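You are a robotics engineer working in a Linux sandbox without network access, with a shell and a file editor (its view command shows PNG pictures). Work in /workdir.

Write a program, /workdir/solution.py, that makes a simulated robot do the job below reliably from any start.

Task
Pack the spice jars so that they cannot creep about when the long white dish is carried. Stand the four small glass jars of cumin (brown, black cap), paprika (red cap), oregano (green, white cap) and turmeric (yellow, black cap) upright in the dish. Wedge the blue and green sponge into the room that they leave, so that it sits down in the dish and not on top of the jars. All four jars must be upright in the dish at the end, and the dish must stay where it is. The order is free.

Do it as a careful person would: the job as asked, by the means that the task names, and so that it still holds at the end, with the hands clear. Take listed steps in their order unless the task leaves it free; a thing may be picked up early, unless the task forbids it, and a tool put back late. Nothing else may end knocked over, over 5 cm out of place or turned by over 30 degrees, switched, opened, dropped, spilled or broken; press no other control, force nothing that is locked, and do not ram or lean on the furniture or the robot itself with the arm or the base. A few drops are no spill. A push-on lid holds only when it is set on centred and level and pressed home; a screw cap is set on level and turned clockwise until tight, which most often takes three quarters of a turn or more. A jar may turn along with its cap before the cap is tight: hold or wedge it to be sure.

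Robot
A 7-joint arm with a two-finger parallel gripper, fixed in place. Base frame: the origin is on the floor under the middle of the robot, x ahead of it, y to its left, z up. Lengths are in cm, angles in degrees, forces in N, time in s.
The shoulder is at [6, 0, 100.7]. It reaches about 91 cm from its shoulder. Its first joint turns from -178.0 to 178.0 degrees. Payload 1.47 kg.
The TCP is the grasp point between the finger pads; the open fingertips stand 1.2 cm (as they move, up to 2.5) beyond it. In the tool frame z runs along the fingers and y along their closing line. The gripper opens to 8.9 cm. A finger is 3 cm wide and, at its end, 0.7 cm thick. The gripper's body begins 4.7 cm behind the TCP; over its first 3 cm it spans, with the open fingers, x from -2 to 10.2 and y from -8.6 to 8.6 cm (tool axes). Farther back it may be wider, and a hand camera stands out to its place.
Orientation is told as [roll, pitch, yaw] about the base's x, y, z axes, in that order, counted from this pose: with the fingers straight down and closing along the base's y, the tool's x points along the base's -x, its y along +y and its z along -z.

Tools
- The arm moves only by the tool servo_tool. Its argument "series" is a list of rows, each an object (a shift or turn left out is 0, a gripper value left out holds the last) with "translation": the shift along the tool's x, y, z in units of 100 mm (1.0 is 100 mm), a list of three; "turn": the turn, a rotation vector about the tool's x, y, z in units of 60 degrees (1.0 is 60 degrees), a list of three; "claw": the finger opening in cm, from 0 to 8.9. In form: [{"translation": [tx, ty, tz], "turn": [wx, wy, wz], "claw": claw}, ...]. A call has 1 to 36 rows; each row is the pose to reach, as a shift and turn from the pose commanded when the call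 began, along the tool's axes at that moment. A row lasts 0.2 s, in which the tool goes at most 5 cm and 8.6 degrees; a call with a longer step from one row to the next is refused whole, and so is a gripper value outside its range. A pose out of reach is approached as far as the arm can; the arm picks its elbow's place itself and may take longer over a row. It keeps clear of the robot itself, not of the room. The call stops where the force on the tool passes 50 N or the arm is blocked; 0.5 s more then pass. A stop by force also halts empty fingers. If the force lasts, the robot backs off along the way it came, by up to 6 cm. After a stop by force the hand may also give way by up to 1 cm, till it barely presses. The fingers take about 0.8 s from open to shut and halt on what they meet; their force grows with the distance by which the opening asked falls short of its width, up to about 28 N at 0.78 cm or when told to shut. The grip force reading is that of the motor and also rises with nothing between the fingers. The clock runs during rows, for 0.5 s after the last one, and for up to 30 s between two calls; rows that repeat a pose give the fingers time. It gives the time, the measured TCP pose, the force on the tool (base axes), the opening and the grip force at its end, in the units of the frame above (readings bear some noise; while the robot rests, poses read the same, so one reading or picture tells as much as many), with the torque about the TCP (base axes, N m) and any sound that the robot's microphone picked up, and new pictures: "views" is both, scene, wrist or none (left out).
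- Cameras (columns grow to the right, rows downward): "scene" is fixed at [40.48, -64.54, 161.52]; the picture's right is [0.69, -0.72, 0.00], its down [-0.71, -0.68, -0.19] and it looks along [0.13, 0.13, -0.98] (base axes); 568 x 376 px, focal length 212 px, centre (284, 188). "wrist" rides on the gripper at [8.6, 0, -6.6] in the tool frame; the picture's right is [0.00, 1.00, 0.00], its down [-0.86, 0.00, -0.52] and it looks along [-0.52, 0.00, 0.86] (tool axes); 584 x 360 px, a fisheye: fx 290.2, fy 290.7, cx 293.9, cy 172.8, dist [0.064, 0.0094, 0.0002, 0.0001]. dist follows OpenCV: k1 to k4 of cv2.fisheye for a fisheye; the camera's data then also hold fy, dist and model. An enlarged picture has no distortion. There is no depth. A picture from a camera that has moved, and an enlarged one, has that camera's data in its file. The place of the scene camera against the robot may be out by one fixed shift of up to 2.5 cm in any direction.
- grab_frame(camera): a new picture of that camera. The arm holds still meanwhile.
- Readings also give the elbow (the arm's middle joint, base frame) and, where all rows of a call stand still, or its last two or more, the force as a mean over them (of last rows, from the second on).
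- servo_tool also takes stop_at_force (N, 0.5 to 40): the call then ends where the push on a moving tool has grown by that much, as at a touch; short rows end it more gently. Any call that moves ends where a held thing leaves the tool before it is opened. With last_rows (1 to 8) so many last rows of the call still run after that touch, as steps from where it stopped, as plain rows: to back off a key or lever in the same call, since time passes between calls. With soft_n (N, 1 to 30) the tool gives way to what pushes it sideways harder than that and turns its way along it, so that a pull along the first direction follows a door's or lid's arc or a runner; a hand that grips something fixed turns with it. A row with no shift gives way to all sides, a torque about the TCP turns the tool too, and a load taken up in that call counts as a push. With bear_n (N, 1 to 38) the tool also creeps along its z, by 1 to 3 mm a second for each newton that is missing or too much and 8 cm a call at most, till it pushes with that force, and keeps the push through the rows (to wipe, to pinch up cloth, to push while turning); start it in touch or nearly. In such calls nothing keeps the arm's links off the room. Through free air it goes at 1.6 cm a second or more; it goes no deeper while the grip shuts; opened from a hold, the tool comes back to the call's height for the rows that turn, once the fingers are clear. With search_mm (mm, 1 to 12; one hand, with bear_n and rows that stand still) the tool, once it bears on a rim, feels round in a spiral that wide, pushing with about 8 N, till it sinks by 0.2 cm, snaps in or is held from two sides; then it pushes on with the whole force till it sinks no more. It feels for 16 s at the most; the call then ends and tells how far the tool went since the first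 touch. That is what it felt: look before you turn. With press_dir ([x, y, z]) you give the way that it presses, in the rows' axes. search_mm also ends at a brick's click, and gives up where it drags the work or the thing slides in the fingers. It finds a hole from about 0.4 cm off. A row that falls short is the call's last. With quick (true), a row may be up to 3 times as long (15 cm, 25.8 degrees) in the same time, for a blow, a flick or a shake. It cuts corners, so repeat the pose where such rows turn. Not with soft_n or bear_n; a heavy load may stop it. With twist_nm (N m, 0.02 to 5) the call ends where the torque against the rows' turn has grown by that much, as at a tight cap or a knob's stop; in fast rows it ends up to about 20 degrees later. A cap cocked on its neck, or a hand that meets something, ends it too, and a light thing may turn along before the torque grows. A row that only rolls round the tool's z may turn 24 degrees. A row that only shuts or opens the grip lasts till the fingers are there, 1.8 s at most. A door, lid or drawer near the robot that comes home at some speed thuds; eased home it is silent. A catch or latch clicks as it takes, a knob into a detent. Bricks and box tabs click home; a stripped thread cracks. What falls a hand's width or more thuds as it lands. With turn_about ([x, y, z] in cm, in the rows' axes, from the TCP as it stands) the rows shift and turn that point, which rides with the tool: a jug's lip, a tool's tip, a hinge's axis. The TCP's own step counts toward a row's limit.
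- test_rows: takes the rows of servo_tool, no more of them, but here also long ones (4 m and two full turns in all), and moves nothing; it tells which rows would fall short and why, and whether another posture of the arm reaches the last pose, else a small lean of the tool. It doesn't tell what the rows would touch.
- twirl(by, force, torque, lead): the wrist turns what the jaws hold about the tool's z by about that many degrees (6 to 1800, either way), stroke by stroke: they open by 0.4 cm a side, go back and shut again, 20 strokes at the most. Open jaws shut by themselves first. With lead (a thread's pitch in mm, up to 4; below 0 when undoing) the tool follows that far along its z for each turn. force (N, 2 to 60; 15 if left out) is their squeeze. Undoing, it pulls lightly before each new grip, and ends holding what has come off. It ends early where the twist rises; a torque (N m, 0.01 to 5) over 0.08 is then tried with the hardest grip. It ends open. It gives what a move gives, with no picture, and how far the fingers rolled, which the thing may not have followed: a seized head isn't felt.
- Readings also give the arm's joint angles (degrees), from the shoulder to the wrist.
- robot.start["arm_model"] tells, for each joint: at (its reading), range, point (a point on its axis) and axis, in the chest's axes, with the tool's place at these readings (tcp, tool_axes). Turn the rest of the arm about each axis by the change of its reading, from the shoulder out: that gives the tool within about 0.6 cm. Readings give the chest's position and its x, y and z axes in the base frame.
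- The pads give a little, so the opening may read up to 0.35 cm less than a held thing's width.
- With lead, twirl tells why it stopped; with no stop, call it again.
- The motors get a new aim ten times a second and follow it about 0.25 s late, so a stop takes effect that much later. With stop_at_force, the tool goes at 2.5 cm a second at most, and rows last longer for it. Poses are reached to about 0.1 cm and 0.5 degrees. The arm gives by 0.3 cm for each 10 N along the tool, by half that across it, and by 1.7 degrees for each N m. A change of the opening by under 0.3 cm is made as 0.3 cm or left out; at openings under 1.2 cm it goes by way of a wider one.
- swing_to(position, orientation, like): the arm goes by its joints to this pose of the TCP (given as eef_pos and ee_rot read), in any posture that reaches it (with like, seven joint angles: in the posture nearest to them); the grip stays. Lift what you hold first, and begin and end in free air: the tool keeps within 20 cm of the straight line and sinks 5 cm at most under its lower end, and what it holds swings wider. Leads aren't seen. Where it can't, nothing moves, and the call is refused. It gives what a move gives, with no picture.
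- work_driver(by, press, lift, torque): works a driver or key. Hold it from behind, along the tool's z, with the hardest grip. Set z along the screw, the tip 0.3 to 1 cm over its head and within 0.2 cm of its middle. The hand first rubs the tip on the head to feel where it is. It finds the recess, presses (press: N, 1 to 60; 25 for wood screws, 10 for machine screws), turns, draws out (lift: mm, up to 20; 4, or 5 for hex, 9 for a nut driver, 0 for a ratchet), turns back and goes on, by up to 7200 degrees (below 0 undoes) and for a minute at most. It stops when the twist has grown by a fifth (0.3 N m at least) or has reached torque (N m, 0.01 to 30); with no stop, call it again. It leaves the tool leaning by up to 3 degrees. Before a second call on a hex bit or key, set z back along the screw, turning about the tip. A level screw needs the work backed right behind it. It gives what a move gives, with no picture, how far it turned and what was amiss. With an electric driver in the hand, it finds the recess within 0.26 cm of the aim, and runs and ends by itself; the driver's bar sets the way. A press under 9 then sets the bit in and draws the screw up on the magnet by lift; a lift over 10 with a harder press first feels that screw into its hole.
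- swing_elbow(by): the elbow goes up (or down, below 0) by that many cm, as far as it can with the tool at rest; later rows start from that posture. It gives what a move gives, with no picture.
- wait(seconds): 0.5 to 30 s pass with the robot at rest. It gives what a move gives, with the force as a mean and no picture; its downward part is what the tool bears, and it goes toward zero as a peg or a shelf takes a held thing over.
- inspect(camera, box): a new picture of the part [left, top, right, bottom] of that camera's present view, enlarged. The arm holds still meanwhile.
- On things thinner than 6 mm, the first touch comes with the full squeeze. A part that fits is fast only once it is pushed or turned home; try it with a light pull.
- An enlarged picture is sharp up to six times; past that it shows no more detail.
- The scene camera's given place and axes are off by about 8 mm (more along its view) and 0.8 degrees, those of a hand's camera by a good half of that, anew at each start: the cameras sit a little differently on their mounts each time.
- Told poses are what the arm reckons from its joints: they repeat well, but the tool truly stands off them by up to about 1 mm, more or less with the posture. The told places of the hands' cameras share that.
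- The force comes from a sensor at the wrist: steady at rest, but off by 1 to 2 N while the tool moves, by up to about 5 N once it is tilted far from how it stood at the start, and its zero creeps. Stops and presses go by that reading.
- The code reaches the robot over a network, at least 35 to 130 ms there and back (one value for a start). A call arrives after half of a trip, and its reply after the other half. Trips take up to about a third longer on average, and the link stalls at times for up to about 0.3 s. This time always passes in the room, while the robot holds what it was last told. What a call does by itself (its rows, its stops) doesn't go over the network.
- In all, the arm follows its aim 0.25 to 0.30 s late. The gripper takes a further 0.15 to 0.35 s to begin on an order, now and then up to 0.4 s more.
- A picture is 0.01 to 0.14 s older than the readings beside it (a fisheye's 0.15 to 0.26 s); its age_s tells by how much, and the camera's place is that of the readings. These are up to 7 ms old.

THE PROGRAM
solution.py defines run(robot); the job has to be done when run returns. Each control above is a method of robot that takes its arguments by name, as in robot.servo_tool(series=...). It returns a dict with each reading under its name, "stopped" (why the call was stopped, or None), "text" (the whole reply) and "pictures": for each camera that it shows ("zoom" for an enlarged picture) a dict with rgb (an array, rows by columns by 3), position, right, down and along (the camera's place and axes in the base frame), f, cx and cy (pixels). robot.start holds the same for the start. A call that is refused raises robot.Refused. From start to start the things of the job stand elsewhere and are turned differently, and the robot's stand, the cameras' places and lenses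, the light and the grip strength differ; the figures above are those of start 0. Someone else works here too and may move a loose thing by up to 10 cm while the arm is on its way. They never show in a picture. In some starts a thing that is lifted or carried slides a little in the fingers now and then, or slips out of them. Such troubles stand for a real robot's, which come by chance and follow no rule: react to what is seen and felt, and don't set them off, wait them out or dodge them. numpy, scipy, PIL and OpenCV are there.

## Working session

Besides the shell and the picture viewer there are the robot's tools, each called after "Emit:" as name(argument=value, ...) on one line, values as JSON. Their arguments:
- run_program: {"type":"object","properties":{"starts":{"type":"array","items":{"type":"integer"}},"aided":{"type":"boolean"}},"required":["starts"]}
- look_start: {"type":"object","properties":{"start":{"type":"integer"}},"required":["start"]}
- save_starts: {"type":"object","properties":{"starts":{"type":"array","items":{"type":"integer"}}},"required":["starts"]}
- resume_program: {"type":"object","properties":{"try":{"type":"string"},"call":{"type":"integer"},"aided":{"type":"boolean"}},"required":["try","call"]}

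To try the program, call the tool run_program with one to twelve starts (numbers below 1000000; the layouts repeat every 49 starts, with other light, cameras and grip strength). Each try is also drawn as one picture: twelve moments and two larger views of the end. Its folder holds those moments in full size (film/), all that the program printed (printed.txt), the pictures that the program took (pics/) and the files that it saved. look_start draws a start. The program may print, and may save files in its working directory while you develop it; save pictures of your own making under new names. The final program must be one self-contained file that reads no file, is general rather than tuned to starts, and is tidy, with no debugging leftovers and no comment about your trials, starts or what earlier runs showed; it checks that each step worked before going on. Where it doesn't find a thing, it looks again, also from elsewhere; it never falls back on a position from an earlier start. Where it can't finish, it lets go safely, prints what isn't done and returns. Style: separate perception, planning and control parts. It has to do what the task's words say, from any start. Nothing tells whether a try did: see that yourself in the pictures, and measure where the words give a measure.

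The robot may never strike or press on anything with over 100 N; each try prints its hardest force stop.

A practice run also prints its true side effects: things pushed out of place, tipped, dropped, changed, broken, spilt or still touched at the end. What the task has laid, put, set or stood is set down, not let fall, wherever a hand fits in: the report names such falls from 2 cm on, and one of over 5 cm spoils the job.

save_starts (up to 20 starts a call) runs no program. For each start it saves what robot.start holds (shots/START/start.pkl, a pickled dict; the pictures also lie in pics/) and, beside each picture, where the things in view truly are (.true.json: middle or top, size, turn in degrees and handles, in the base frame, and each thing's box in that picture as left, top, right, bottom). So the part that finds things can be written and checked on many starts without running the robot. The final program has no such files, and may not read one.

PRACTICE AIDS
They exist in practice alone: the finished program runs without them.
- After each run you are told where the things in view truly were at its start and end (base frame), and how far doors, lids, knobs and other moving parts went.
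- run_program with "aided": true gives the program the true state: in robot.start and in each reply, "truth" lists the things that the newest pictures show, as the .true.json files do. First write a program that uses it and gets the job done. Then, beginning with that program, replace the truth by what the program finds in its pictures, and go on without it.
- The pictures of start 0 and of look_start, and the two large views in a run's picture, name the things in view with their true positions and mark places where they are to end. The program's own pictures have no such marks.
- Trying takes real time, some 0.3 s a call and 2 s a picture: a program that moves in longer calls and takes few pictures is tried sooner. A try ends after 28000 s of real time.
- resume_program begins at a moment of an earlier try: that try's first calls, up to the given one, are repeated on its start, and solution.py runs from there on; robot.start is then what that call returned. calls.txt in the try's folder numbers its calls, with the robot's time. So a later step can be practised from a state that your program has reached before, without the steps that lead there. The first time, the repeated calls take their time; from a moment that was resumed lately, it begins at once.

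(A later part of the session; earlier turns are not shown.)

```bash
cd /workdir && cat src/c_plan.py
```

```text
# =============================================================================
# Planning
# =============================================================================

UPPER_ARM, FOREARM, WRIST_OFFSET, HAND_LENGTH = 29.8, 35.1, 7.6, 24.7
WRIST_REACH = (24.0, 64.0)                  # usable distances from shoulder to wrist
MAX_WRIST_TURN = 140.0
LEANS = np.arange(0, 49, 6.0)

JAR_GRIP_DEPTH = 3.1                        # TCP below the cap's top: the pads reach the glass
JAR_OPENINGS, JAR_RELEASE = (7.6, 6.2), 5.3
SPONGE_OPENING, SPONGE_GRIP, SPONGE_RELEASE = 8.9, 5.0, 7.3
CARRY_LIFTS = (2.5, 4.3, 8.6, 12.2)         # over the rim, the sponge, a carton, the jars
CRUISE_HEIGHT = 16.5                        # of the empty hand's TCP over the table
LANE = DISH_INNER[1] - JAR_RADIUS - 0.05    # of a packed jar from the dish's long axis
FIRST_ROW = JAR_RADIUS + 0.05 - DISH_INNER[0]
HOMES = (FIRST_ROW,) * 2 + (FIRST_ROW + 2 * JAR_RADIUS,) * 2
LAST_ROW_LIMIT = -0.6                       # beyond it the sponge would not fit in behind a jar
GAP_COST = 1.5                              # per cm that a jar stops short
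WEDGE_ANGLE = 31.0                          # of the wedged sponge against the dish
WEDGE_LAG = 2.5                             # by which the soft sponge stays behind the hand
WEDGE_SQUEEZE = 0.25                        # by which it is pressed into the jars


def load_points(thing, grip):
    """The outline of a thing in the tool frame, once it is gripped at that pose."""
    outline = thing.footprint()
    layers = [np.column_stack([outline, np.full(len(outline), z)]) for z in np.linspace(thing.base, thing.top, 3)]
    return (np.vstack(layers) - grip[:3]) @ tool_axes(grip)


def wrist_place(pose):
    along = tool_axes(pose)[..., 2]
    axis_point = pose[..., :3] - HAND_LENGTH * along
    outward = axis_point - SHOULDER
    outward = outward - along * np.sum(outward * along, axis=-1, keepdims=True)
    return axis_point - WRIST_OFFSET * outward / norm(outward)[..., None]


def reach_margin(pose):
    """Positive where the arm gets to the pose without coming near its limits."""
    span = norm(wrist_place(pose) - SHOULDER)
    margin = np.minimum(span - WRIST_REACH[0], WRIST_REACH[1] - span)
    return np.minimum(margin, (MAX_WRIST_TURN - np.abs(wrist_turn(pose))) / 10)


def within_reach(pose):
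    """The pose, drawn toward the shoulder as far as the arm's length needs."""
    pose = np.array(pose)
    while norm(wrist_place(pose) - SHOULDER) > WRIST_REACH[1] and radius(pose) > 30:
        pose[:2] -= 0.25 * direction(azimuth(pose))
    return pose


def arm_points(pose):
    """Points along the middle of the arm's links, with the elbow up."""
    wrist = wrist_place(pose)
    span = norm(wrist - SHOULDER)[..., None]
    line = (wrist - SHOULDER) / span
    above = UP - line * line[..., 2:]
    along = (UPPER_ARM ** 2 - FOREARM ** 2 + span ** 2) / (2 * span)
    height = np.sqrt(np.maximum(UPPER_ARM ** 2 - along ** 2, 0))
    elbow = SHOULDER + along * line + height * above / norm(above)[..., None]
    flange = pose[..., :3] - 17.0 * tool_axes(pose)[..., 2]
    return np.stack([(SHOULDER + 2 * elbow) / 3, elbow, (3 * elbow + wrist) / 4, (elbow + wrist) / 2,
                     (elbow + 3 * wrist) / 4, wrist, (wrist + flange) / 2, flange], axis=-2)


def clearance(poses, points, obstacles, link_radius=6.0):
    """For each pose, the least distance of the tool-frame points and the arm from the obstacles."""
    placed = poses[..., None, :3] + points @ np.swapaxes(tool_axes(poses), -1, -2)
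    arm = arm_points(poses)
    result = np.full(poses.shape[:-1], 9.0)
    for obstacle in obstacles:
        result = np.minimum(result, obstacle.distance(arm).min(axis=-1) - link_radius)
        near = norm(poses[..., :2] - obstacle.xy) < 30
        if near.any():
            result[near] = np.minimum(result[near], obstacle.distance(placed[near]).min(axis=-1))
    return result


def path_cost(paths, checks, least):
    """The cost of each of the paths [path, step, pose]; infinite if out of reach or too close.

    checks lists (steps, tool-frame points, obstacles) that have to stay `least` apart.
    """
    reach = reach_margin(paths).min(axis=-1)
    room = np.where(reach >= 0, 9.0, -1.0)
    for steps, points, obstacles in checks:
        alive = room >= least
        room[alive] = np.minimum(room[alive], clearance(paths[alive][:, steps], points, obstacles).min(axis=-1))
    cost = (np.abs(paths[:, 0, 4]) / 12 + np.abs(wrist_turn(paths)).max(axis=-1) / 120
            + 0.4 * np.maximum(2.0 - reach, 0) + 2.0 * np.maximum(least + 0.8 - room, 0))
    return np.where(room >= least, cost, np.inf)


def hover_pose(world, pose):
    """The pose drawn back along the fingers until the hand is above everything."""
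    return backed_off(pose, np.maximum(world.table_z + CRUISE_HEIGHT - pose[..., 2:3], 0))


def with_retreat(world, grips):
    """The paths that lead from the gripping poses back to their hover poses."""
    return np.linspace(grips, hover_pose(world, grips), 6, axis=-2)


@dataclass
class Pick:
    grip: np.ndarray
    opening: float
    cost: float


@dataclass
class Put:
    """Poses with the load on its support: it comes down at the first and is let go at the last."""
    path: np.ndarray
    cost: float


@dataclass
class Transfer:
    thing: object
    pick: Pick
    put: Put
    purpose: str

    @property
    def cost(self):
        return self.pick.cost + self.put.cost


@dataclass
class Layout:
    """The packing's own frame: u runs from the jars' end to the free end, the sponge twists toward v.

    The jars stand in two lanes. Where the fingers or the arm's length keep a jar from its home,
    it stops short, at most at its limit of u, and the sponge pushes it home later.
    """
    end: int
    side: int
    limits: tuple = (LAST_ROW_LIMIT,) * JAR_COUNT

    def yaw(self, dish):
        return dish.yaw + (0 if self.end > 0 else 180)

    def to_world(self, dish, uv):
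        return dish.to_world(np.asarray(uv) * [self.end, self.end * self.side])

    def to_local(self, dish, xy):
        return dish.to_local(xy) * [self.end, self.end * self.side]

    def lanes(self, world):
        """The jars that stand properly in the lanes (+1, -1), from the end wall on."""
        lanes = {1: [], -1: []}
        for jar in sorted(world.jars, key=lambda jar: self.to_local(world.dish, jar.xy)[0]):
            u, v = self.to_local(world.dish, jar.xy)
            lane = lanes[1 if v > 0 else -1]
            slot = 2 * len(lane) + (v < 0)
            if abs(abs(v) - LANE) < 0.7 and slot < JAR_COUNT and FIRST_ROW - 0.8 < u < self.limits[slot] + 0.8:
                lane.append(jar)
        return lanes

    def packed(self, world):
        return sum(self.lanes(world).values(), [])

    def next_slot(self, world):
        """The next slot's number and the (u, v) of its foremost free place."""
        lanes = self.lanes(world)
        side = 1 if len(lanes[1]) <= len(lanes[-1]) else -1
        ahead = [self.to_local(world.dish, jar.xy)[0] for jar in lanes[side]]
        u = ahead[0] + 2 * JAR_RADIUS + 0.1 if ahead else FIRST_ROW
        return 2 * len(ahead) + (side < 0), np.array([u, side * LANE])

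    def block(self, world, us=HOMES):
        """Jars that stand in the slots at these values of u."""
        return [Jar(self.to_world(world.dish, (u, LANE * (-1) ** slot)), world.table_z + DISH_FLOOR)
                for slot, u in enumerate(us)]


def jar_picks(world, jar):
    """For each lean that works, the best way to grip the jar."""
    headings = azimuth(jar.xy) + np.arange(-120, 121, 10.0)
    others, picks = world.things(without=[jar]), {}
    for lean in LEANS:
        grips = make_pose(jar.xy, jar.top - JAR_GRIP_DEPTH, headings, lean)
        paths = np.concatenate([with_retreat(world, grips), raised(grips, CARRY_LIFTS[0])[:, None]], axis=1)
        for penalty, opening in enumerate(JAR_OPENINGS):
            costs = path_cost(paths, [(slice(None), hand_points(opening), others)], 0.5) + penalty
            best = np.argmin(costs)
            if costs[best] < (picks[lean].cost if lean in picks else np.inf):
                picks[lean] = Pick(grips[best], opening, costs[best])
    return picks


def jar_put(world, jar, track, base, lean, least):
    """The best way to lower a jar at the first place of the track and slide it to the last."""
    headings = azimuth(track[-1]) + np.arange(-130, 131, 5.0)
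    slide = make_pose(track, base + JAR_HEIGHT - JAR_GRIP_DEPTH, headings[:, None], lean)
    paths = np.concatenate([raised(slide[:, :1], CARRY_LIFTS[0]), slide, with_retreat(world, slide[:, -1])], axis=1)
    others, count = world.things(without=[jar]), len(track) + 1
    costs = path_cost(paths, [(slice(count, None), hand_points(JAR_RELEASE + 0.2), others),
                              (slice(0, count), hand_points(2 * JAR_RADIUS), others)], least)
    best = np.argmin(costs)
    return Put(slide[best], costs[best])


def slot_put(world, layout, jar, lean):
    """How a jar gets into the next slot. It comes down clear of walls and jars and slides along its lane."""
    slot, (u, v) = layout.next_slot(world)
    others = [other.xy for other in world.jars if other is not jar]
    best = Put(None, np.inf)
    for gap in np.arange(0, max(layout.limits[slot] - u, 0) + 0.01, 0.6):
        if best.cost < GAP_COST * gap:
            break
        for run_up in np.arange(1.2, 7, 0.5):
            entry = layout.to_world(world.dish, (u + gap + run_up, v - np.sign(v) * 0.8))
            if all(norm(entry - other) > 2 * JAR_RADIUS + 1.3 for other in others):
                break
        track = layout.to_world(world.dish, np.linspace([u + gap + run_up - 0.8, v], [u + gap, v], 4))
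        track = np.vstack([entry, track])
        if all(norm(track - other).min() > 2 * JAR_RADIUS - 0.3 for other in others):
            put = jar_put(world, jar, track, world.table_z + DISH_FLOOR, lean, 0.25)
            best = min(best, Put(put.path, put.cost + GAP_COST * gap), key=lambda put: put.cost)
    return best


def free_spots(world, thing, margin, room):
    """Places on the table with that much room around them and within easy reach, nearest first."""
    grid = np.stack(np.meshgrid(np.arange(-20, 80, 2.0), np.arange(-80, 80, 2.0)), axis=-1).reshape(-1, 2)
    grid = grid[(world.depth_on_table(grid) > margin) & (np.abs(radius(grid) - 48) < 17)]
    points = np.column_stack([grid, np.full(len(grid), world.table_z)])
    grid = grid[np.min([other.distance(points) for other in world.things(without=[thing])], axis=0) > room]
    return grid[np.argsort(norm(grid - thing.xy) + np.maximum(radius(grid) - 56, 0) * 3)]


def jar_transfer(world, layout, jar):
    """The best way to move the jar straight into the next slot, or None."""
    best = None
    for lean, pick in jar_picks(world, jar).items():
        if best is None or pick.cost + lean / 12 < best.cost:
            transfer = Transfer(jar, pick, slot_put(world, layout, jar, lean), "pack")
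            if transfer.cost < (best.cost if best else np.inf):
                best = transfer
    return best


def jar_relay(world, jar):
    """A way to set the jar down nearer the robot, where it can be gripped anew, or None."""
    picks = sorted(jar_picks(world, jar).values(), key=lambda pick: pick.cost)
    spots = free_spots(world, jar, JAR_RADIUS, 6.5)
    for spot in spots[norm(spots - jar.xy) > 4][:12]:
        for pick in picks[:2]:
            put = jar_put(world, jar, spot[None], world.table_z, pick.grip[4], 1.0)
            if np.isfinite(put.cost):
                return Transfer(jar, pick, put, "relay")
    return None


def sponge_poses(xy, yaw, top, hold):
    """Hand poses for the sponge at xy with its +x end toward yaw, held at (shift along it, lean)."""
    shift, lean = hold
    height = top + 0.25 * np.sin(np.radians(np.abs(lean)))
    return make_pose(xy + shift * direction(yaw), height, yaw, lean)


def hold_cost(hold):
    """The least that picking and putting the sponge costs with that hold."""
    return abs(hold[0]) / 3 + abs(hold[1]) / 6


SPONGE_HOLDS = sorted(((shift, lean) for lean in np.arange(-30, 43, 6.0) for shift in (0, 1, -1, 2, -2)),
                      key=hold_cost)


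def sponge_pick(world, hold):
    """The better of the two ways to take that hold of the sponge."""
    sponge = world.sponge
    grips = sponge_poses(sponge.xy, sponge.yaw + np.array([0.0, 180.0]), sponge.top, hold)
    paths = np.concatenate([with_retreat(world, grips), raised(grips, CARRY_LIFTS[0])[:, None]], axis=1)
    tall = world.things(without=[sponge, world.dish])
    costs = path_cost(paths, [(slice(None), hand_points(SPONGE_OPENING), tall)], 0.6)
    best = np.argmin(costs)
    return Pick(grips[best], SPONGE_OPENING, costs[best] + abs(hold[0]) / 3)


def touching_u(angle, jars_uv):
    """How near to the packed end the sponge's middle comes, at that angle, before it touches a jar."""
    us = np.arange(10, -3, -0.02)
    offsets = (jars_uv - np.column_stack([us, 0 * us])[:, None]) @ turn_matrix(angle)
    distances = rectangle_distance(offsets, np.subtract(SPONGE_HALF, 0.3)) - 0.3
    return us[np.argmax(distances.min(axis=1) < JAR_RADIUS)]


def wedge_track(world, layout, first_angle):
    """Rows (u, angle) for the sponge's middle: where it comes down, the push and the twist."""
    standing = layout.to_local(world.dish, np.array([jar.xy for jar in layout.packed(world)]))
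    home = layout.to_local(world.dish, np.array([jar.xy for jar in layout.block(world)]))
    push = np.linspace(touching_u(first_angle, standing) + 0.8, touching_u(first_angle, home) - WEDGE_SQUEEZE, 3)
    twist = [(touching_u(angle, home) - WEDGE_SQUEEZE, angle + WEDGE_LAG * angle / WEDGE_ANGLE)
             for angle in np.linspace(first_angle, WEDGE_ANGLE, 5)[1:]]
    return np.array([(u, first_angle) for u in push] + twist)


def wedge_put(world, layout, hold, tracks):
    """The best way to wedge the sponge in with that hold."""
    top = world.table_z + DISH_FLOOR + SPONGE_HEIGHT
    paths = []
    for track in tracks:
        centres = layout.to_world(world.dish, track * [1, 0])
        for flip in (0, 180):
            slide = sponge_poses(centres, layout.yaw(world.dish) + layout.side * track[:, 1] + flip, top, hold)
            paths.append(np.vstack([raised(slide[0], CARRY_LIFTS[0]), slide, with_retreat(world, slide[-1])]))
    paths, count = np.array(paths), len(tracks[0]) + 1
    standing = world.things(without=[world.sponge, world.dish])
    pushed = [thing for thing in standing if thing not in layout.packed(world)] + layout.block(world)
    costs = path_cost(paths, [(slice(count, None), hand_points(SPONGE_RELEASE), pushed),
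                              (slice(3, count), hand_points(SPONGE_GRIP + 0.4), pushed),
                              (slice(0, 2), hand_points(SPONGE_GRIP + 0.4), standing)], 0.45)
    costs += np.repeat([track[0, 1] / 20 for track in tracks], 2)
    best = np.argmin(costs)
    return Put(paths[best, 1:count], costs[best])


def wedge_puts(world, layout):
    """Yields the holds with which the sponge can be wedged in, easy ones first, each with its way."""
    tracks = [wedge_track(world, layout, angle) for angle in (0.0, 12.0)]
    for hold in SPONGE_HOLDS:
        put = wedge_put(world, layout, hold, tracks)
        if np.isfinite(put.cost):
            yield hold, put


def sponge_transfer(world, layout):
    """The best way to take the sponge from where it lies and wedge it in, or None."""
    best = None
    for hold, put in wedge_puts(world, layout):
        if best and best.cost < hold_cost(hold) + 0.5:
            break
        transfer = Transfer(world.sponge, sponge_pick(world, hold), put, "wedge")
        if transfer.cost < (best.cost if best else np.inf):
            best = transfer
    return best


def finished_block(world, layout):
    """The world as it will be once the jars stand in their lanes."""
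    trodden = world.trodden + [jar.footprint() for jar in world.jars]
    return replace(world, jars=layout.block(world, layout.limits), trodden=trodden)


def sponge_relay(world, layout):
    """A way to lay the sponge where the packed jars will not keep the hand from it, or None."""
    later = finished_block(world, layout)
    later_holds = [hold for hold, _ in islice(wedge_puts(later, layout), 3)]
    picks = {hold: sponge_pick(world, hold) for hold in SPONGE_HOLDS}
    hold = min(picks, key=lambda hold: picks[hold].cost)
    if not later_holds or not np.isfinite(picks[hold].cost):
        return None
    others = world.things(without=[world.sponge])
    tall = [thing for thing in others if thing is not world.dish]
    for spot in free_spots(world, world.sponge, 3.5, 6.5)[:60]:
        yaws = azimuth(spot) + np.arange(-90, 91, 30.0)
        grips = sponge_poses(spot, yaws, world.table_z + SPONGE_HEIGHT, hold)
        costs = path_cost(with_retreat(world, grips), [(slice(None), hand_points(SPONGE_OPENING), tall)], 1.0)
        for index in np.argsort(costs)[:np.isfinite(costs).sum()]:
            laid = replace(later, sponge=replace(world.sponge, xy=spot, yaw=yaws[index], base=world.table_z))
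            if min(sponge_pick(laid, later_hold).cost for later_hold in later_holds) < 6:
                return Transfer(world.sponge, picks[hold], Put(grips[index][None], costs[index]), "relay")
    return None


def rehearse(world, end, side):
    """Fills the slots and wedges the sponge in thought; gives the cost and the layout with its limits."""
    layout, us, cost = Layout(end, side), [], 0.0
    for _ in range(JAR_COUNT):
        partly = replace(world, jars=layout.block(world, us), sponge=None)
        best = Put(None, np.inf)
        for lean in LEANS:
            if lean / 6 < best.cost:
                put = slot_put(partly, layout, None, lean)
                best = min(best, Put(put.path, put.cost + lean / 12), key=lambda put: put.cost)
        if best.path is None:
            return np.inf, layout
        us.append(layout.to_local(world.dish, best.path[-1, :2])[0])
        cost += best.cost
    layout = Layout(end, side, tuple(np.add(us, [0.1, 0.1, 0.7, 0.7])))
    later = finished_block(world, layout)
    wedge = min((put.cost for _, put in islice(wedge_puts(later, layout), 4)), default=np.inf)
    direct = sponge_transfer(later, layout) if np.isfinite(wedge) else None
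    return cost + min(direct.cost if direct else np.inf, wedge + 8.0), layout


def choose_layout(world):
    cost, layout = min((rehearse(world, end, side) for end in (1, -1) for side in (1, -1)),
                       key=lambda rehearsal: rehearsal[0])
    if not np.isfinite(cost):
        raise Trouble("the hand cannot work at either end of the dish")
    return layout


def next_transfer(world, layout):
    """What to move next, and how."""
    loose = [jar for jar in world.jars if jar not in layout.packed(world)]
    if not loose:
        transfer = sponge_transfer(world, layout) or sponge_relay(world, layout)
        if transfer is None:
            raise Trouble("the hand finds no way to take the sponge and wedge it in")
        return transfer
    if world.dish.flat_distance(world.sponge.xy) < 0 or not sponge_transfer(finished_block(world, layout), layout):
        transfer = sponge_relay(world, layout)
        if transfer:
            return transfer
    loose.sort(key=lambda jar: (world.dish.flat_distance(jar.xy) > 5, -radius(jar.xy)))
    for plan in (lambda jar: jar_transfer(world, layout, jar), lambda jar: jar_relay(world, jar)):
        for jar in loose:
            transfer = plan(jar)
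            if transfer:
                return transfer
    raise Trouble("the hand finds no way to move another jar into the dish")


def poses_along(places, start, goal, count):
    """Evenly spaced poses along the polylines [line, corner, xy], turning from start to goal."""
    lengths = np.cumsum(norm(np.diff(places, axis=1, prepend=places[:, :1])) + 1e-6, axis=1)
    share = np.linspace(0, 1, count)
    xy = np.array([[np.interp(share * length[-1], length, line[:, k]) for k in (0, 1)]
                   for line, length in zip(places, lengths)]).transpose(0, 2, 1)
    turn = np.interp(share, [0.15, 0.85], [wrist_turn(start), wrist_turn(goal)])
    return make_pose(xy, np.interp(share, [0, 1], [start[2], goal[2]]), azimuth(xy) + turn,
                     np.interp(share, [0, 1], [start[4], goal[4]]))


def carry_path(world, thing, grip, goal, opening):
    """Poses that carry a thing from above the grip to above the goal, as low as can be.

    The way leads around what stands on the table rather than over it, so that a thing that
    slips out has not far to fall.
    """
    points = np.vstack([hand_points(opening), load_points(thing, grip)])
    others = world.things(without=[thing])
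    ends = np.array([grip[:2], goal[:2]])
    axes = [np.arange(low - 16, high + 16, 3.0) for low, high in zip(ends.min(axis=0), ends.max(axis=0))]
    vias = np.stack(np.meshgrid(*axes), axis=-1).reshape(-1, 2)
    vias = np.vstack([ends.mean(axis=0), vias[world.depth_on_table(vias) > 0]])
    lines = np.stack(np.broadcast_arrays(ends[0], vias, ends[1]), axis=1)
    lines = lines[np.argsort(norm(np.diff(lines, axis=1)).sum(axis=1), kind="stable")]
    for lift in CARRY_LIFTS:
        height = grip[2] - thing.base + world.table_z + lift
        start, end = raised(grip, height - grip[2]), raised(goal, height - goal[2])
        paths = poses_along(lines, start, end, 41)
        if lift == CARRY_LIFTS[-1]:
            paths = np.array([[within_reach(pose) for pose in paths[0]]])
        at_ends = clearance(np.array([start, end]), points, others) - 0.15
        from_ends = norm(paths[..., None, :2] - ends)
        for margin in (1.5, 0.7):
            wanted = np.minimum((at_ends + 0.2 * from_ends).min(axis=-1), margin)
            for path, room in zip(paths, wanted):
                if reach_margin(path).min() >= -0.2 and is_clear(path, points, others, room, world):
                    return path
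    raise Trouble("there is no free way to carry it")


def is_clear(path, points, obstacles, room, world):
    """Whether the points keep that much room along the path; the dish's rim may pass closer."""
    tall = [thing for thing in obstacles if thing is not world.dish]
    return all((clearance(path[::stride], points, tall) >= room[::stride]).all() for stride in (8, 1))


def cruise_path(start, goal):
    """Poses for the empty hand between two poses that are above everything."""
    def polar(pose):
        return np.array([azimuth(pose), radius(pose), pose[2], wrist_turn(pose), pose[4]])
    angle, distance, z, turn, lean = np.linspace(polar(start), polar(goal), 21).T
    poses = make_pose(SHOULDER[:2] + distance[:, None] * direction(angle), z, angle + turn, lean)
    return np.array([within_reach(pose) for pose in poses[1:-1]] + [goal])


def look_pose(target, distance, turn=0.0, lean=31.0):
    """The pose from which the hand camera sees the target, between and ahead of the fingers."""
    pose = make_pose(target[:2], target[2], azimuth(target) + turn, lean)
    sight = np.array([-np.sin(np.radians(29)), 0, np.cos(np.radians(29))])
    pose[:3] -= tool_axes(pose) @ (np.array([8.6, 0, -6.6]) + distance * sight)
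    return within_reach(pose)



def ready_poses(pose):
    """Poses high over the table and near this one, with the camera facing outward."""
    return [make_pose(SHOULDER[:2] + distance * direction(angle), TABLE_Z + height, angle, lean)
            for distance, height, lean in ((42, 34, 20), (38, 28, 0), (50, 34, 20))
            for angle in azimuth(pose) + np.array([0, -20, 20, -40, 40])]
```

```bash
cd /workdir && cat src/d_ctrl.py src/e_job.py; cat build_aided.sh dev/aided_eyes.py dev/lib.py
```

```text
# =============================================================================
# Control
# =============================================================================

MAX_ROWS, ROW_TURN = 36, 8.0
FAST, CARRY, SLOW, CREEP = 4.6, 2.6, 0.5, 0.22      # cm per row
TOUCH_FORCE, BUMP_FORCE = 3.5, 7.0


def measured_frame(reading):
    axes = Rotation.from_euler("xyz", reading["ee_rot"], degrees=True).as_matrix() @ TOOL_DOWN
    return np.array(reading["eef_pos"], float), axes


def rows_through(poses, step):
    """Poses along the path, one for each row, no farther apart than a row may go."""
    poses = np.array(poses)
    poses[:, 3] = np.degrees(np.unwrap(np.radians(poses[:, 3])))
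    change = np.diff(poses, axis=0)
    turn_step = min(ROW_TURN, ROW_TURN * step)
    effort = np.maximum(norm(change[:, :3]) / step, norm(change[:, 3:]) / turn_step)
    effort = np.concatenate([[0], np.cumsum(effort + 1e-9)])
    marks = np.linspace(0, effort[-1], int(np.ceil(effort[-1])) + 1)[1:]
    return np.column_stack([np.interp(marks, effort, column) for column in poses.T])


class Arm:
    """Moves the hand along poses. Rows count from the commanded pose, so that pose is tracked."""

    def __init__(self, robot):
        self.robot = robot
        self.reading = robot.start
        self.position, self.axes = measured_frame(robot.start)

    @property
    def pose(self):
        across, along = self.axes[:, 1], self.axes[:, 2]
        heading = bearing(across) + 90
        return make_pose(self.position[:2], self.position[2], heading,
                         np.degrees(np.arctan2(along[:2] @ direction(heading), -along[2])))

    @property
    def gap(self):
        return self.reading["finger_gap"]

    @property
    def support(self):
        """The upward force on the tool."""
        return self.reading["ft_force"][2]

    def note(self, reading, goal):
        """Takes in a reading; true if the goal was reached."""
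        self.reading = reading
        position, axes = measured_frame(reading)
        turn = Rotation.from_matrix(axes @ tool_axes(goal).T).as_rotvec()
        reached = not reading["stopped"] and norm(position - goal[:3]) < 0.6 and norm(turn) < np.radians(3)
        trust = 0.25 if reached else 1.0
        self.position = goal[:3] + trust * (position - goal[:3])
        self.axes = Rotation.from_rotvec(trust * turn).as_matrix() @ tool_axes(goal)
        return reached

    def run_rows(self, poses, claw=None, **options):
        series = []
        for pose in poses:
            turn = Rotation.from_matrix(self.axes.T @ tool_axes(pose)).as_rotvec(degrees=True)
            series.append({"translation": ((pose[:3] - self.position) @ self.axes / 10).tolist(),
                           "turn": (turn / 60).tolist()})
            if claw is not None:
                series[-1]["claw"] = float(claw)
        return self.note(self.robot.servo_tool(series=series, **options), poses[-1])

    def follow(self, poses, step, claw=None, picture=False, **options):
        """Goes through the poses; false if the arm stopped or fell short on the way."""
        rows = list(rows_through([self.pose, *poses], step))
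        rows += rows[-1:] * (2 if picture else 0)
        batches = np.array_split(np.array(rows), int(np.ceil(len(rows) / MAX_ROWS)))
        for batch in batches:
            if picture and batch is batches[-1]:
                options["views"] = "wrist"
            if not self.run_rows(batch, claw, **options):
                return False
        return True

    def hold_still(self, rows=2, claw=None, **options):
        self.run_rows([self.pose] * rows, claw, **options)

    def set_fingers(self, opening):
        self.hold_still(3, opening)

    def picture(self):
        """A picture of the hand camera at rest, with the reading that belongs to it."""
        if "wrist" not in self.reading.get("pictures", {}) or self.reading["stopped"]:
            self.hold_still(views="wrist")
        return self.reading

    def unwind(self, poses):
        """Swings to the first of the poses that it can, with the elbow up and the last joint near its middle."""
        for pose in poses:
            orientation = Rotation.from_matrix(tool_axes(pose) @ TOOL_DOWN.T).as_euler("xyz", degrees=True)
            try:
                reading = self.robot.swing_to(position=pose[:3].tolist(), orientation=orientation.tolist(),
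                                              like=[float(azimuth(pose)), -10, 0, 100, 0, 80, 0])
            except self.robot.Refused:
                log("swing refused", pose)
                continue
            log("swung", reading["joint angles"])
            if self.note(reading, pose):
                return
        raise Trouble("the arm cannot get into its working posture")

# =============================================================================
# The job
# =============================================================================

SURVEY_AZIMUTHS = (-72.0, -36.0, 0.0, 36.0, 72.0)
MAX_STEPS = 24


class Job:
    def __init__(self, robot):
        self.arm = Arm(robot)
        self.eyes = Eyes()
        self.world = self.eyes.world
        self.layout = None

    def look(self):
        self.eyes.see(self.arm.picture())

    def look_from(self, goal, claw=None):
        """Takes the empty hand over everything to the goal and looks."""
        start = hover_pose(self.world, self.arm.pose)
        if not self.arm.follow([start, *cruise_path(start, goal)], FAST, claw, picture=True):
            raise Trouble("the arm was stopped on its way")
        self.look()

    def look_at(self, thing, distance=30.0, turn=0.0, lean=31.0):
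        target = np.append(thing.xy, thing.top)
        self.look_from(look_pose(target, distance, turn, lean))

    def survey(self):
        poses = [look_pose(np.append(SHOULDER[:2] + 50 * direction(angle), TABLE_Z), 60.0, lean=46.0)
                 for angle in SURVEY_AZIMUTHS]
        if azimuth(self.arm.pose) > 0:
            poses.reverse()
        self.arm.follow([raised(self.arm.pose, 8.0)], FAST)
        self.arm.unwind(ready_poses(self.arm.pose))
        for pose in poses:
            self.look_from(pose, SPONGE_OPENING)
        jar = min(self.world.jars, key=lambda jar: abs(radius(jar.xy) - 45))
        for turn, lean in ((-100, 10), (0, 40), (100, 10)):
            self.look_at(jar, 22.0, turn, lean)
        self.look_at(self.world.sponge)
        for carton in self.world.cartons:
            self.look_at(carton)
        self.look_at(self.world.dish, turn=40.0, lean=20.0)
        self.look_at(self.world.dish)

    def pick(self, transfer):
        """Grips the thing; false if it is not where the plan had it."""
        thing, grip = transfer.thing, transfer.pick.grip.copy()
        planned, changes = thing.xy.copy(), self.eyes.changes
        self.look_from(hover_pose(self.world, grip), transfer.pick.opening)
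        if self.eyes.changes != changes:
            return None
        grip[:2] += thing.xy - planned
        if not self.arm.follow([grip], SLOW, picture=True, stop_at_force=BUMP_FORCE):
            log("bumped on the way down", self.arm.reading["stopped"])
            self.retreat()
            return None
        self.look()
        if self.eyes.changes != changes:
            self.retreat()
            return None
        self.arm.set_fingers(0.0 if isinstance(thing, Jar) else SPONGE_GRIP)
        log("gripped", self.arm.gap, self.arm.reading["finger_force"])
        return grip

    def retreat(self):
        self.arm.follow([backed_off(self.arm.pose, 4.0)], 1.0)
        self.arm.follow([hover_pose(self.world, self.arm.pose)], CARRY, picture=True)
        self.look()

    def lower(self, pose):
        """Lowers the load until it meets something; gives how far above the pose that was."""
        self.arm.follow([raised(pose, -0.8)], CREEP, stop_at_force=TOUCH_FORCE)
        log("lowered", round(self.arm.pose[2] - pose[2], 2), self.arm.reading["stopped"], self.arm.reading["ft_force"])
        return self.arm.pose[2] - pose[2]

    def move(self, transfer):
        thing, arm = transfer.thing, self.arm
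        grip = self.pick(transfer)
        if grip is None:
            return
        path = transfer.put.path
        carry = carry_path(self.world, thing, grip, path[0], arm.gap)
        self.eyes.held = thing
        ok = arm.follow(carry[:1], 1.0, picture=True)
        self.look()
        log("lifted", arm.gap, arm.reading["ft_force"], arm.reading["stopped"])
        ok = ok and arm.follow(carry, CARRY, picture=True)
        self.look()
        log("carried", arm.gap, arm.reading["ft_force"], arm.reading["stopped"])
        if not ok or arm.gap < 4:
            self.eyes.held = None
            arm.set_fingers(SPONGE_OPENING)
            self.retreat()
            arm.robot.wait(seconds=2)
            self.look_at(thing, 45.0)
            raise Trouble("lost it")
        if arm.pose[2] > path[0, 2] + 2.6:
            arm.follow([raised(path[0], 2.1)], SLOW, stop_at_force=TOUCH_FORCE)
        height = self.lower(path[0])
        if len(path) > 1:
            lift = height + (0.15 if isinstance(thing, Jar) else 0.35)
            if transfer.purpose == "wedge":
                lift = 0.25
            arm.follow(raised(path[:1], lift), CREEP)
            arm.follow(raised(path, lift), 0.3, picture=True, stop_at_force=BUMP_FORCE * 2)
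            log("slid", arm.reading["ft_force"], arm.reading["ft_torque"], arm.reading["stopped"])
            self.look()
            self.lower(raised(path[-1], height if isinstance(thing, Jar) else 0))
        arm.set_fingers(JAR_RELEASE if isinstance(thing, Jar) else SPONGE_RELEASE)
        self.eyes.put_down(arm.pose)
        self.retreat()

    def do(self):
        self.survey()
        self.layout = choose_layout(self.world)
        log("layout", self.layout)
        for _ in range(MAX_STEPS):
            transfer = next_transfer(self.world, self.layout)
            log("==", transfer.purpose, type(transfer.thing).__name__, transfer.pick.grip.round(1), transfer.put.path[-1].round(1))
            before = transfer.thing.xy.copy()
            self.move(transfer)
            self.eyes.report(self.layout)
            if self.world.dish.flat_distance(transfer.thing.xy) < 0:
                self.look_at(self.world.dish)
                if transfer.purpose == "wedge":
                    self.eyes.report(self.layout)
                    return


def run(robot):
    job = Job(robot)
    try:
        job.do()
    except (Trouble, robot.Refused) as trouble:
        print("Not done:", trouble)
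    finally:
        job.eyes.save()
cat src/a_head.py dev/aided_eyes.py src/c_plan.py src/d_ctrl.py src/e_job.py > solution.py

import pickle
def log(*a): print(*a)
def sponge_yaw(t):
    c=np.array(t['corners'])[:,:2];e=[c[1]-c[0]+c[2]-c[3],c[2]-c[1]+c[3]-c[0]]
    return float(bearing(max(e,key=norm)))
class Eyes:
    def __init__(s):
        s.world=World();s.changes=0;s.held=None;s.record=[];s.tilts={};s.fresh=None
    def place(s,thing,xy,name,**kw):
        d=norm(thing.xy-xy)
        if d>1.0 and thing is not s.held and thing is not s.fresh:
            s.changes+=1;log('MOVED',name,thing.xy,'->',xy,round(d,1),'tcp',s.record[-1]['eef_pos'],'t',s.record[-1]['clock'])
        thing.xy=xy
        for k,v in kw.items(): setattr(thing,k,v)
    def see(s,rep):
        w=s.world
        s.record.append({**{k:rep[k] for k in('pictures','truth','eef_pos','ee_rot','finger_gap','clock','joint angles','ft_force')},'held':type(s.held).__name__})
        pos,ax=measured_frame(rep)
        for t in rep['truth']:
            if 'centre' not in t: continue
            xy=np.array(t['centre'][:2],float);n=t['name']
            if n=='spice jar':
                known=lambda j:norm(j.xy-xy)
                near=min(w.jars,key=known,default=None)
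                if isinstance(s.held,Jar) and norm(np.array(t['centre'])-pos)<4.2:
                    log('   in hand',((np.array(t['centre'])-pos)@ax).round(2),'tilt',t['tilt'],'z',t['centre'][2]);s.held.xy=xy;continue
                if near is None or (known(near)>1.0 and len(w.jars)<4 and known(near)>4): w.jars.append(Jar(xy,t['centre'][2]-5.2,''));w.trodden.append(w.jars[-1].footprint());continue
                if known(near)>1.0:
                    seen=[np.array(u['centre'][:2]) for u in rep['truth'] if u['name']=='spice jar']
                    near=min([j for j in w.jars if min(norm(j.xy-q) for q in seen)>1.0] or [near],key=known)
                s.place(near,xy,n,base=t['centre'][2]-5.2)
                if t['tilt']>3: log('   TILTED',t)
            if n=='dish of apple slices':
                if w.dish is None: w.dish=Slab(xy,t['yaw'],DISH_OUTER,91.,DISH_HEIGHT);s.dish0=(xy,t['yaw'])
                s.place(w.dish,xy,n,yaw=w.dish.yaw+wrap(t['yaw']-w.dish.yaw,180))
            if n=='tea box':
                if not w.cartons: w.cartons.append(Slab(xy,t['yaw'],(6.5,3.25),91.,7.5))
                s.place(w.cartons[0],xy,n,yaw=t['yaw'])
            if n=='sponge':
                if s.held is w.sponge and s.held is not None:
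                    log('   sponge in hand',((np.array(t['centre'])-pos)@ax).round(2),'yaw',round(wrap(sponge_yaw(t)-bearing(ax[:,0]),180),1),'top',t['top_z'],'z',t['centre'][2]);s.held.xy=xy;continue
                if w.sponge is None: w.sponge=Slab(xy,sponge_yaw(t),SPONGE_HALF,t['top_z']-3.2,SPONGE_HEIGHT);w.trodden.append(w.sponge.footprint())
                s.place(w.sponge,xy,n,yaw=sponge_yaw(t),base=t['top_z']-3.2)
        s.fresh=None
    def put_down(s,pose):
        s.fresh=s.held;s.held.xy=pose[:2].copy();s.held=None
    def report(s,lay):
        w=s.world
        log('   dish moved',(w.dish.xy-s.dish0[0]).round(2),round(w.dish.yaw-s.dish0[1],1),'jars',[tuple(lay.to_local(w.dish,j.xy).round(1).tolist()) for j in w.jars if w.dish.flat_distance(j.xy)<0])
        if w.dish.flat_distance(w.sponge.xy)<0: log('   sponge',lay.to_local(w.dish,w.sponge.xy).round(2),round(wrap(w.sponge.yaw-w.dish.yaw,180),1),round(w.sponge.top,2))
    def save(s):
        pickle.dump(s.record,open('record.pkl','wb'))
import sys,os,json,pickle,time,glob
def log(*a): print(*a)
exec(''.join(open(f'/workdir/src/{n}.py').read() for n in('a_head','b_perc','c_plan','d_ctrl')))
np.set_printoptions(precision=2,suppress=True,linewidth=170)
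def records(pat='runs/0*'):
    for d in sorted(glob.glob(pat+'/record.pkl')):
        r=pickle.load(open(d,'rb'))
        if r: yield d.split('/')[1],r
def sponge_yaw(t):
    c=np.array(t['corners'])[:,:2];e=[c[1]-c[0]+c[2]-c[3],c[2]-c[1]+c[3]-c[0]]
    return float(bearing(max(e,key=norm)))
def truth_things(x):
    out=[]
    for t in x['truth']:
        if 'centre' not in t: continue
        xy=np.array(t['centre'][:2],float);n=t['name']
        if n=='spice jar': out.append(Jar(xy,round((t['centre'][2]-5.2)/.2)*.2))
        if n=='dish of apple slices': out.append(Slab(xy,91.,t['yaw'],'dish'))
        if n=='tea box': out.append(Slab(xy,91.,t['yaw'],'carton'))
        if n=='sponge': out.append(Slab(xy,t['top_z']-3.2,sponge_yaw(t),'sponge'))
    return out
def first_truth(r):
    T=[]
    for x in r:
        if x['held']!='NoneType': break
        for t in truth_things(x):
            if all(norm(t.xy-o.xy)>.5 for o in T): T.append(t)
    return T
```

```bash
cd /workdir && ls runs runs/010_start5 shots/5 start0/pics; cat tmp/det.py tmp/cal.py tmp/bias.py tmp/dbg.py tmp/mont.py dev/plantest.py; nproc; free -g
```

```text
runs:
003_start1
004_start1
005_start1
006_start1
007_start1
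008_start1
009_start0
009_start3
009_start9
010_start0
010_start1
010_start10
010_start11
010_start12
010_start15
010_start16
010_start4
010_start5
010_start6
010_start7
010_start8

runs/010_start5:
calls.txt
film
film.png
pics
printed.txt
record.pkl
solution.py

shots/5:
pics
start.pkl

start0/pics:
000_scene.json
000_scene.png
000_wrist.json
000_wrist.png
exec(open('dev/lib.py').read())
M=pickle.load(open('tmp/mounts.pkl','rb'))
def err(w,T):
    o=[]
    for t in w.things():
        c=[u for u in T if u.kind==t.kind]
        if not c: o.append(t.kind[0]+'?');continue
        u=min(c,key=lambda u:norm(u.xy-t.xy));o.append(f"{t.kind[0]}{norm(u.xy-t.xy):.2f}"+(f"/{wrap(u.yaw-t.yaw,180):.0f}" if t.kind!='jar' else ''))
    return ' '.join(o)
for name,r in records(sys.argv[1] if len(sys.argv)>1 else 'runs/0*'):
    t0=time.time();T=first_truth(r)
    e=Eyes()
    for x in r[:5]: e.add_view(x)
    e.find(1.2);a=err(e.world,T)
    for x in r[5:12]: e.add_view(x)
    e.calibrate();e.find()
    print(name,a,'|',err(e.world,T),'| z',round(e.world.table_z,2),e.mount[:3]-M[name][:3],round(time.time()-t0))
exec(open('dev/lib.py').read())
# reference mounts: caps fixed at their true places
res={}
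for name,r in records():
    mount=np.zeros(6);t0=time.time()
    xs=[x for x in r if x['held']=='NoneType' and x['eef_pos'][2]>105]
    views=[View(x,mount) for x in xs]
    for reach in (1.8,0.5):
        S=[]
        for x,v in zip(xs,views):
            v.remount(mount);T=truth_things(x)
            for t in T:
                if t.kind!='jar' or v.pixel_size(t)>0.3: continue
                sc,g,s=match(v,t,[],reach)
                if sc and sc>SEEN: S.append(s)
        f=lambda m:np.concatenate([s.misfit(m,s.thing.xy,0,s.thing.top) for s in S])
        mount=least_squares(f,mount,loss='soft_l1',x_scale=MOUNT_DOUBT).x
    res[name]=mount
    print(name,len(S),mount[:3],np.degrees(mount[3:]),np.median(np.abs(f(mount))).round(2),round(time.time()-t0))
pickle.dump(res,open('tmp/mounts.pkl','wb'))
exec(open('dev/lib.py').read())
import collections
M=pickle.load(open('tmp/mounts.pkl','rb'))
D=collections.defaultdict(list);SC=collections.defaultdict(list)
for name,r in records():
    if name not in M: continue
    for x in r:
        if x['held']!='NoneType' or x['eef_pos'][2]<105: continue
        v=View(x,M[name]);T=truth_things(x)
        for t in T:
            if v.pixel_size(t)>0.16: continue
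            sc,g,s=match(v,t,[o for o in T if o is not t],0.4)
            if sc is None: continue
            kind=t.kind
            if kind=='jar':
                c=v.sample(at_height(t.xy,t.top)[None],v.image)[0][0];kind='red' if c[1]<.5*c[0] else 'black' if c.mean()<100 else 'white'
            SC[kind].append(sc)
            if sc<SEEN: continue
            e=s.misfit(M[name],t.xy,t.yaw,t.top)*s.spread
            rays=s.rays@v.axes.T;p=v.position+rays*((t.top-s.depths-v.position[2])/rays[:,2])[:,None]
            if t.kind=='jar': n=(p[:,:2]-t.xy)/norm(p[:,:2]-t.xy)[:,None];end=np.zeros(len(p),bool)
            else:
                l=t.to_local(p[:,:2]);end=(np.abs(l)-t.half).argmax(1)==0;n=np.where(end[:,None],np.sign(l)*[1,0],np.sign(l)*[0,1])@turn_matrix(t.yaw).T
            facing=np.sum((v.position[:2]-p[:,:2])*n,1)/(v.position[2]-t.top)
            D[kind].append(np.column_stack([facing,e,end]))
for k,d in D.items():
    d=np.vstack(d);print(k,'scores',np.percentile(SC[k],[0,2,10,50]),len(SC[k]))
    for end in (0,1):
        out=[]
        for lo,hi in zip([-2,-.6,-.3,-.1,0,.1,.3,.6],[-.6,-.3,-.1,0,.1,.3,.6,2]):
            m=(d[:,0]>=lo)&(d[:,0]<hi)&(d[:,2]==end)
            if m.sum()>10: q=np.percentile(d[m,1],[25,50,75]);out.append(f'[{lo},{hi}] {q[1]:+.2f}({q[2]-q[0]:.2f})')
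        if out: print('   ',end,' '.join(out))
exec(open('dev/lib.py').read())
M=pickle.load(open('tmp/mounts.pkl','rb'))
tiles=[]
def tile(v,t,sc):
    px=v.project(at_height(t.xy,t.top));im=cv2.resize(cv2.getRectSubPix(np.clip(v.image*1.5,0,255).astype(np.uint8),(100,100),tuple(px)),(300,300))
    c=cv2.resize(cv2.getRectSubPix((v.colours[COLOURS.get(t.kind,'cap')]*255).astype(np.uint8),(100,100),tuple(px)),(300,300))[...,None].repeat(3,2)
    for p in v.project(outline(v,t,t.xy,t.yaw)[0]):
        for i in(im,c): cv2.circle(i,tuple(((p-px)*3+150).astype(int).tolist()),1,(255,0,255),-1)
    cv2.putText(im,f'{sc}',(2,14),0,.5,(255,255,0));tiles.append(np.vstack([im,c]))
for name,kind in (('009_start3','carton'),('010_start16','carton'),('010_start5','jar'),('010_start8','jar')):
    r=pickle.load(open(f'runs/{name}/record.pkl','rb'));T=first_truth(r)
    views=[View(x,M[name]) for x in r[:5]]
    if kind=='carton': print([(s.xy,s.yaw) for s in slab_candidates(views,kind,91.)],[(t.xy,t.yaw) for t in T if t.kind==kind])
    for t in T:
        if t.kind!=kind: continue
        row=[]
        for v in views:
            if v.pixel_size(t)>.6: continue
            sc,g,_=match(v,t,[],.5)
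            if sc is None: continue
            row.append((round(v.pixel_size(t),2),round(sc,2),bool(on_table(v,t))))
            if kind=='carton' or sc<.6 or not on_table(v,t): tile(v,g,np.round(row[-1],2))
        print(name,t.xy,np.array(row).tolist())
tiles=tiles[:12];tiles+=[tiles[0]*0]*(-len(tiles)%6)
cv2.imwrite('tmp/m.png',np.vstack([np.hstack(tiles[i:i+6]) for i in range(0,len(tiles),6)])[...,::-1])
import sys,cv2,numpy as np
out,cols,w=sys.argv[1],int(sys.argv[2]),int(sys.argv[3])
ims=[cv2.imread(f) for f in sys.argv[4:]]
ims=[cv2.resize(i,(w,int(round(i.shape[0]*w/i.shape[1]))),interpolation=cv2.INTER_AREA if i.shape[1]>w else cv2.INTER_CUBIC) for i in ims]
for i,f in zip(ims,sys.argv[4:]): cv2.putText(i,f.split('/')[-1][:-4],(3,14),0,0.45,(0,255,255),1)
rows=[]
for k in range(0,len(ims),cols):
    r=ims[k:k+cols];h=max(i.shape[0] for i in r)
    r=[np.pad(i,((0,h-i.shape[0]),(0,0),(0,0))) for i in r]
    r=np.hstack(r);rows.append(np.pad(r,((0,0),(0,cols*w-r.shape[1]),(0,0))))
cv2.imwrite(out,np.vstack(rows))
import sys,os,json,pickle,time
exec(open('src/a_head.py').read()+open('src/c_plan.py').read())
def world_from_truth(things):
    w=World()
    for t in things:
        if t['name']=='spice jar': w.jars.append(Jar(np.array(t['centre'][:2]),t['centre'][2]-5.2))
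        if t['name']=='dish of apple slices': w.dish=Slab(np.array(t['centre'][:2]),91.,t['yaw'],'dish')
        if t['name']=='tea box': w.carton=Slab(np.array(t['centre'][:2]),91.,t['yaw'],'carton')
        if t['name']=='sponge':
            c=np.array(t['corners'])[:,:2];e=[c[1]-c[0]+c[2]-c[3],c[2]-c[1]+c[3]-c[0]];e=max(e,key=norm)
            w.sponge=Slab(c.mean(0),t['top_z']-3.2,float(bearing(e)),'sponge')
    return w
def simulate(w):
    t0=time.time();w.trodden=[t.footprint() for t in w.things()]
    out=[]
    try:
        lay=choose_layout(w);out.append(('near' if radius(lay.to_world(w.dish,(-10,0)))<radius(w.dish.xy) else 'far')+f' {time.time()-t0:.0f}s')
        for k in range(10):
            tr=next_transfer(w,lay);th=tr.thing;g=tr.put.path[-1]
            path=carry_path(w,th,tr.pick.grip,tr.put.path[0],4.6 if isinstance(th,Jar) else 5.4)
            s=f"{tr.purpose[0]}{'J' if isinstance(th,Jar) else 'S'} l{g[4]:.0f} c{tr.cost:.1f} h{path[0,2]-tr.pick.grip[2]:.0f}"
            if isinstance(th,Jar):
                if tr.purpose=='pack':
                    gap=lay.to_local(w.dish,g[:2])[0]-lay.next_slot(w)[1][0]
                    if gap>.1: s+=f' g{gap:.1f}'
                th.xy=g[:2].copy();th.base=w.support_z(th)
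            else:
                sh=(tr.pick.grip[:2]-th.xy)@direction(tr.pick.grip[3]);s+=f' x{sh:.0f}'
                th.xy=g[:2]-sh*direction(g[3]);th.yaw=g[3]
            out.append(s)
            if tr.purpose=='wedge': break
        else: out.append('FAIL loop')
    except Trouble as e: out.append('FAIL '+str(e))
    return ' | '.join(out)+f' {time.time()-t0:.0f}s'
if __name__=='__main__':
    ids=[int(x) for x in sys.argv[1:]] or sorted(int(d) for d in os.listdir('shots') if os.path.exists(f'shots/{d}/start.pkl'))
    for i in ids:
        t=json.load(open(f'shots/{i}/pics/000_scene.true.json'))['things']
        print(i,simulate(world_from_truth(t)),flush=True)
2
               total        used        free      shared  buff/cache   available
Mem:               3           0           3           0           0           3
Swap:              0           0           0
```

View /workdir/start0/pics/000_scene.png

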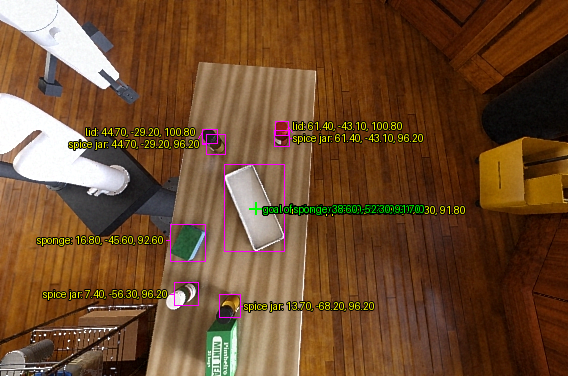

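```bash
cd /workdir && python tmp/mont.py tmp/m.png 4 480 $(for i in 1 2 3 4 5 6 7 8 9 10 11 12 13 14 15 16; do echo shots/$i/pics/000_scene.png; done) && python - <<'E'
import json,os
for i in range(40):
    f=f'/workdir/shots/{i}/pics/000_scene.true.json'
    if os.path.exists(f):
        t=json.load(open(f))['things']
        print(i,sorted(set((x['name'],sum(y['name']==x['name'] for y in t)) for x in t if 'centre' in x)))
E
```

```text
0 [('dish of apple slices', 1), ('lid', 2), ('spice jar', 4), ('sponge', 1)]
1 [('dish of apple slices', 1), ('lid', 4), ('spice jar', 4), ('sponge', 1)]
2 [('dish of apple slices', 1), ('lid', 1), ('spice jar', 4), ('sponge', 1)]
3 [('dish of apple slices', 1), ('lid', 2), ('spice jar', 4), ('sponge', 1)]
4 [('dish of apple slices', 1), ('lid', 3), ('spice jar', 4), ('sponge', 1)]
5 [('dish of apple slices', 1), ('lid', 2), ('spice jar', 4), ('sponge', 1)]
6 [('dish of apple slices', 1), ('lid', 2), ('spice jar', 4), ('sponge', 1)]
7 [('dish of apple slices', 1), ('lid', 2), ('spice jar', 4), ('sponge', 1)]
8 [('dish of apple slices', 1), ('lid', 2), ('spice jar', 4), ('sponge', 1)]
9 [('dish of apple slices', 1), ('lid', 3), ('spice jar', 4), ('sponge', 1)]
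10 [('dish of apple slices', 1), ('lid', 4), ('spice jar', 4), ('sponge', 1)]
11 [('dish of apple slices', 1), ('lid', 1), ('spice jar', 4), ('sponge', 1)]
12 [('dish of apple slices', 1), ('lid', 3), ('spice jar', 4), ('sponge', 1)]
13 [('dish of apple slices', 1), ('lid', 4), ('spice jar', 4), ('sponge', 1)]
14 [('dish of apple slices', 1), ('lid', 3), ('spice jar', 4), ('sponge', 1)]
15 [('dish of apple slices', 1), ('lid', 2), ('spice jar', 4), ('sponge', 1)]
16 [('dish of apple slices', 1), ('lid', 2), ('spice jar', 4), ('sponge', 1)]
17 [('dish of apple slices', 1), ('lid', 3), ('spice jar', 4), ('sponge', 1), ('tea box', 1)]
18 [('dish of apple slices', 1), ('lid', 4), ('spice jar', 4), ('sponge', 1), ('tea box', 1)]
19 [('dish of apple slices', 1), ('lid', 2), ('spice jar', 4), ('sponge', 1)]
20 [('dish of apple slices', 1), ('lid', 2), ('spice jar', 4), ('sponge', 1), ('tea box', 1)]
21 [('dish of apple slices', 1), ('lid', 2), ('spice jar', 4), ('sponge', 1)]
22 [('dish of apple slices', 1), ('lid', 4), ('spice jar', 4), ('sponge', 1), ('tea box', 1)]
23 [('dish of apple slices', 1), ('lid', 4), ('spice jar', 4), ('sponge', 1)]
24 [('dish of apple slices', 1), ('lid', 4), ('spice jar', 4), ('sponge', 1)]
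25 [('dish of apple slices', 1), ('lid', 2), ('spice jar', 4), ('sponge', 1)]
26 [('dish of apple slices', 1), ('lid', 2), ('spice jar', 4), ('sponge', 1)]
27 [('dish of apple slices', 1), ('lid', 3), ('spice jar', 4), ('sponge', 1), ('tea box', 1)]
28 [('dish of apple slices', 1), ('lid', 1), ('spice jar', 4), ('sponge', 1)]
29 [('dish of apple slices', 1), ('lid', 4), ('spice jar', 4), ('sponge', 1)]
30 [('dish of apple slices', 1), ('lid', 4), ('spice jar', 4), ('sponge', 1), ('tea box', 1)]
31 [('dish of apple slices', 1), ('lid', 2), ('spice jar', 4), ('sponge', 1), ('tea box', 1)]
33 [('dish of apple slices', 1), ('lid', 1), ('spice jar', 4), ('sponge', 1)]
34 [('dish of apple slices', 1), ('lid', 4), ('spice jar', 4), ('sponge', 1)]
35 [('dish of apple slices', 1), ('lid', 3), ('spice jar', 4), ('sponge', 1)]
36 [('dish of apple slices', 1), ('lid', 2), ('spice jar', 4), ('sponge', 1)]
37 [('dish of apple slices', 1), ('lid', 2), ('spice jar', 4), ('sponge', 1), ('tea box', 1)]
38 [('dish of apple slices', 1), ('lid', 2), ('spice jar', 4), ('sponge', 1)]
39 [('dish of apple slices', 1), ('lid', 4), ('spice jar', 4), ('sponge', 1), ('tea box', 1)]
```

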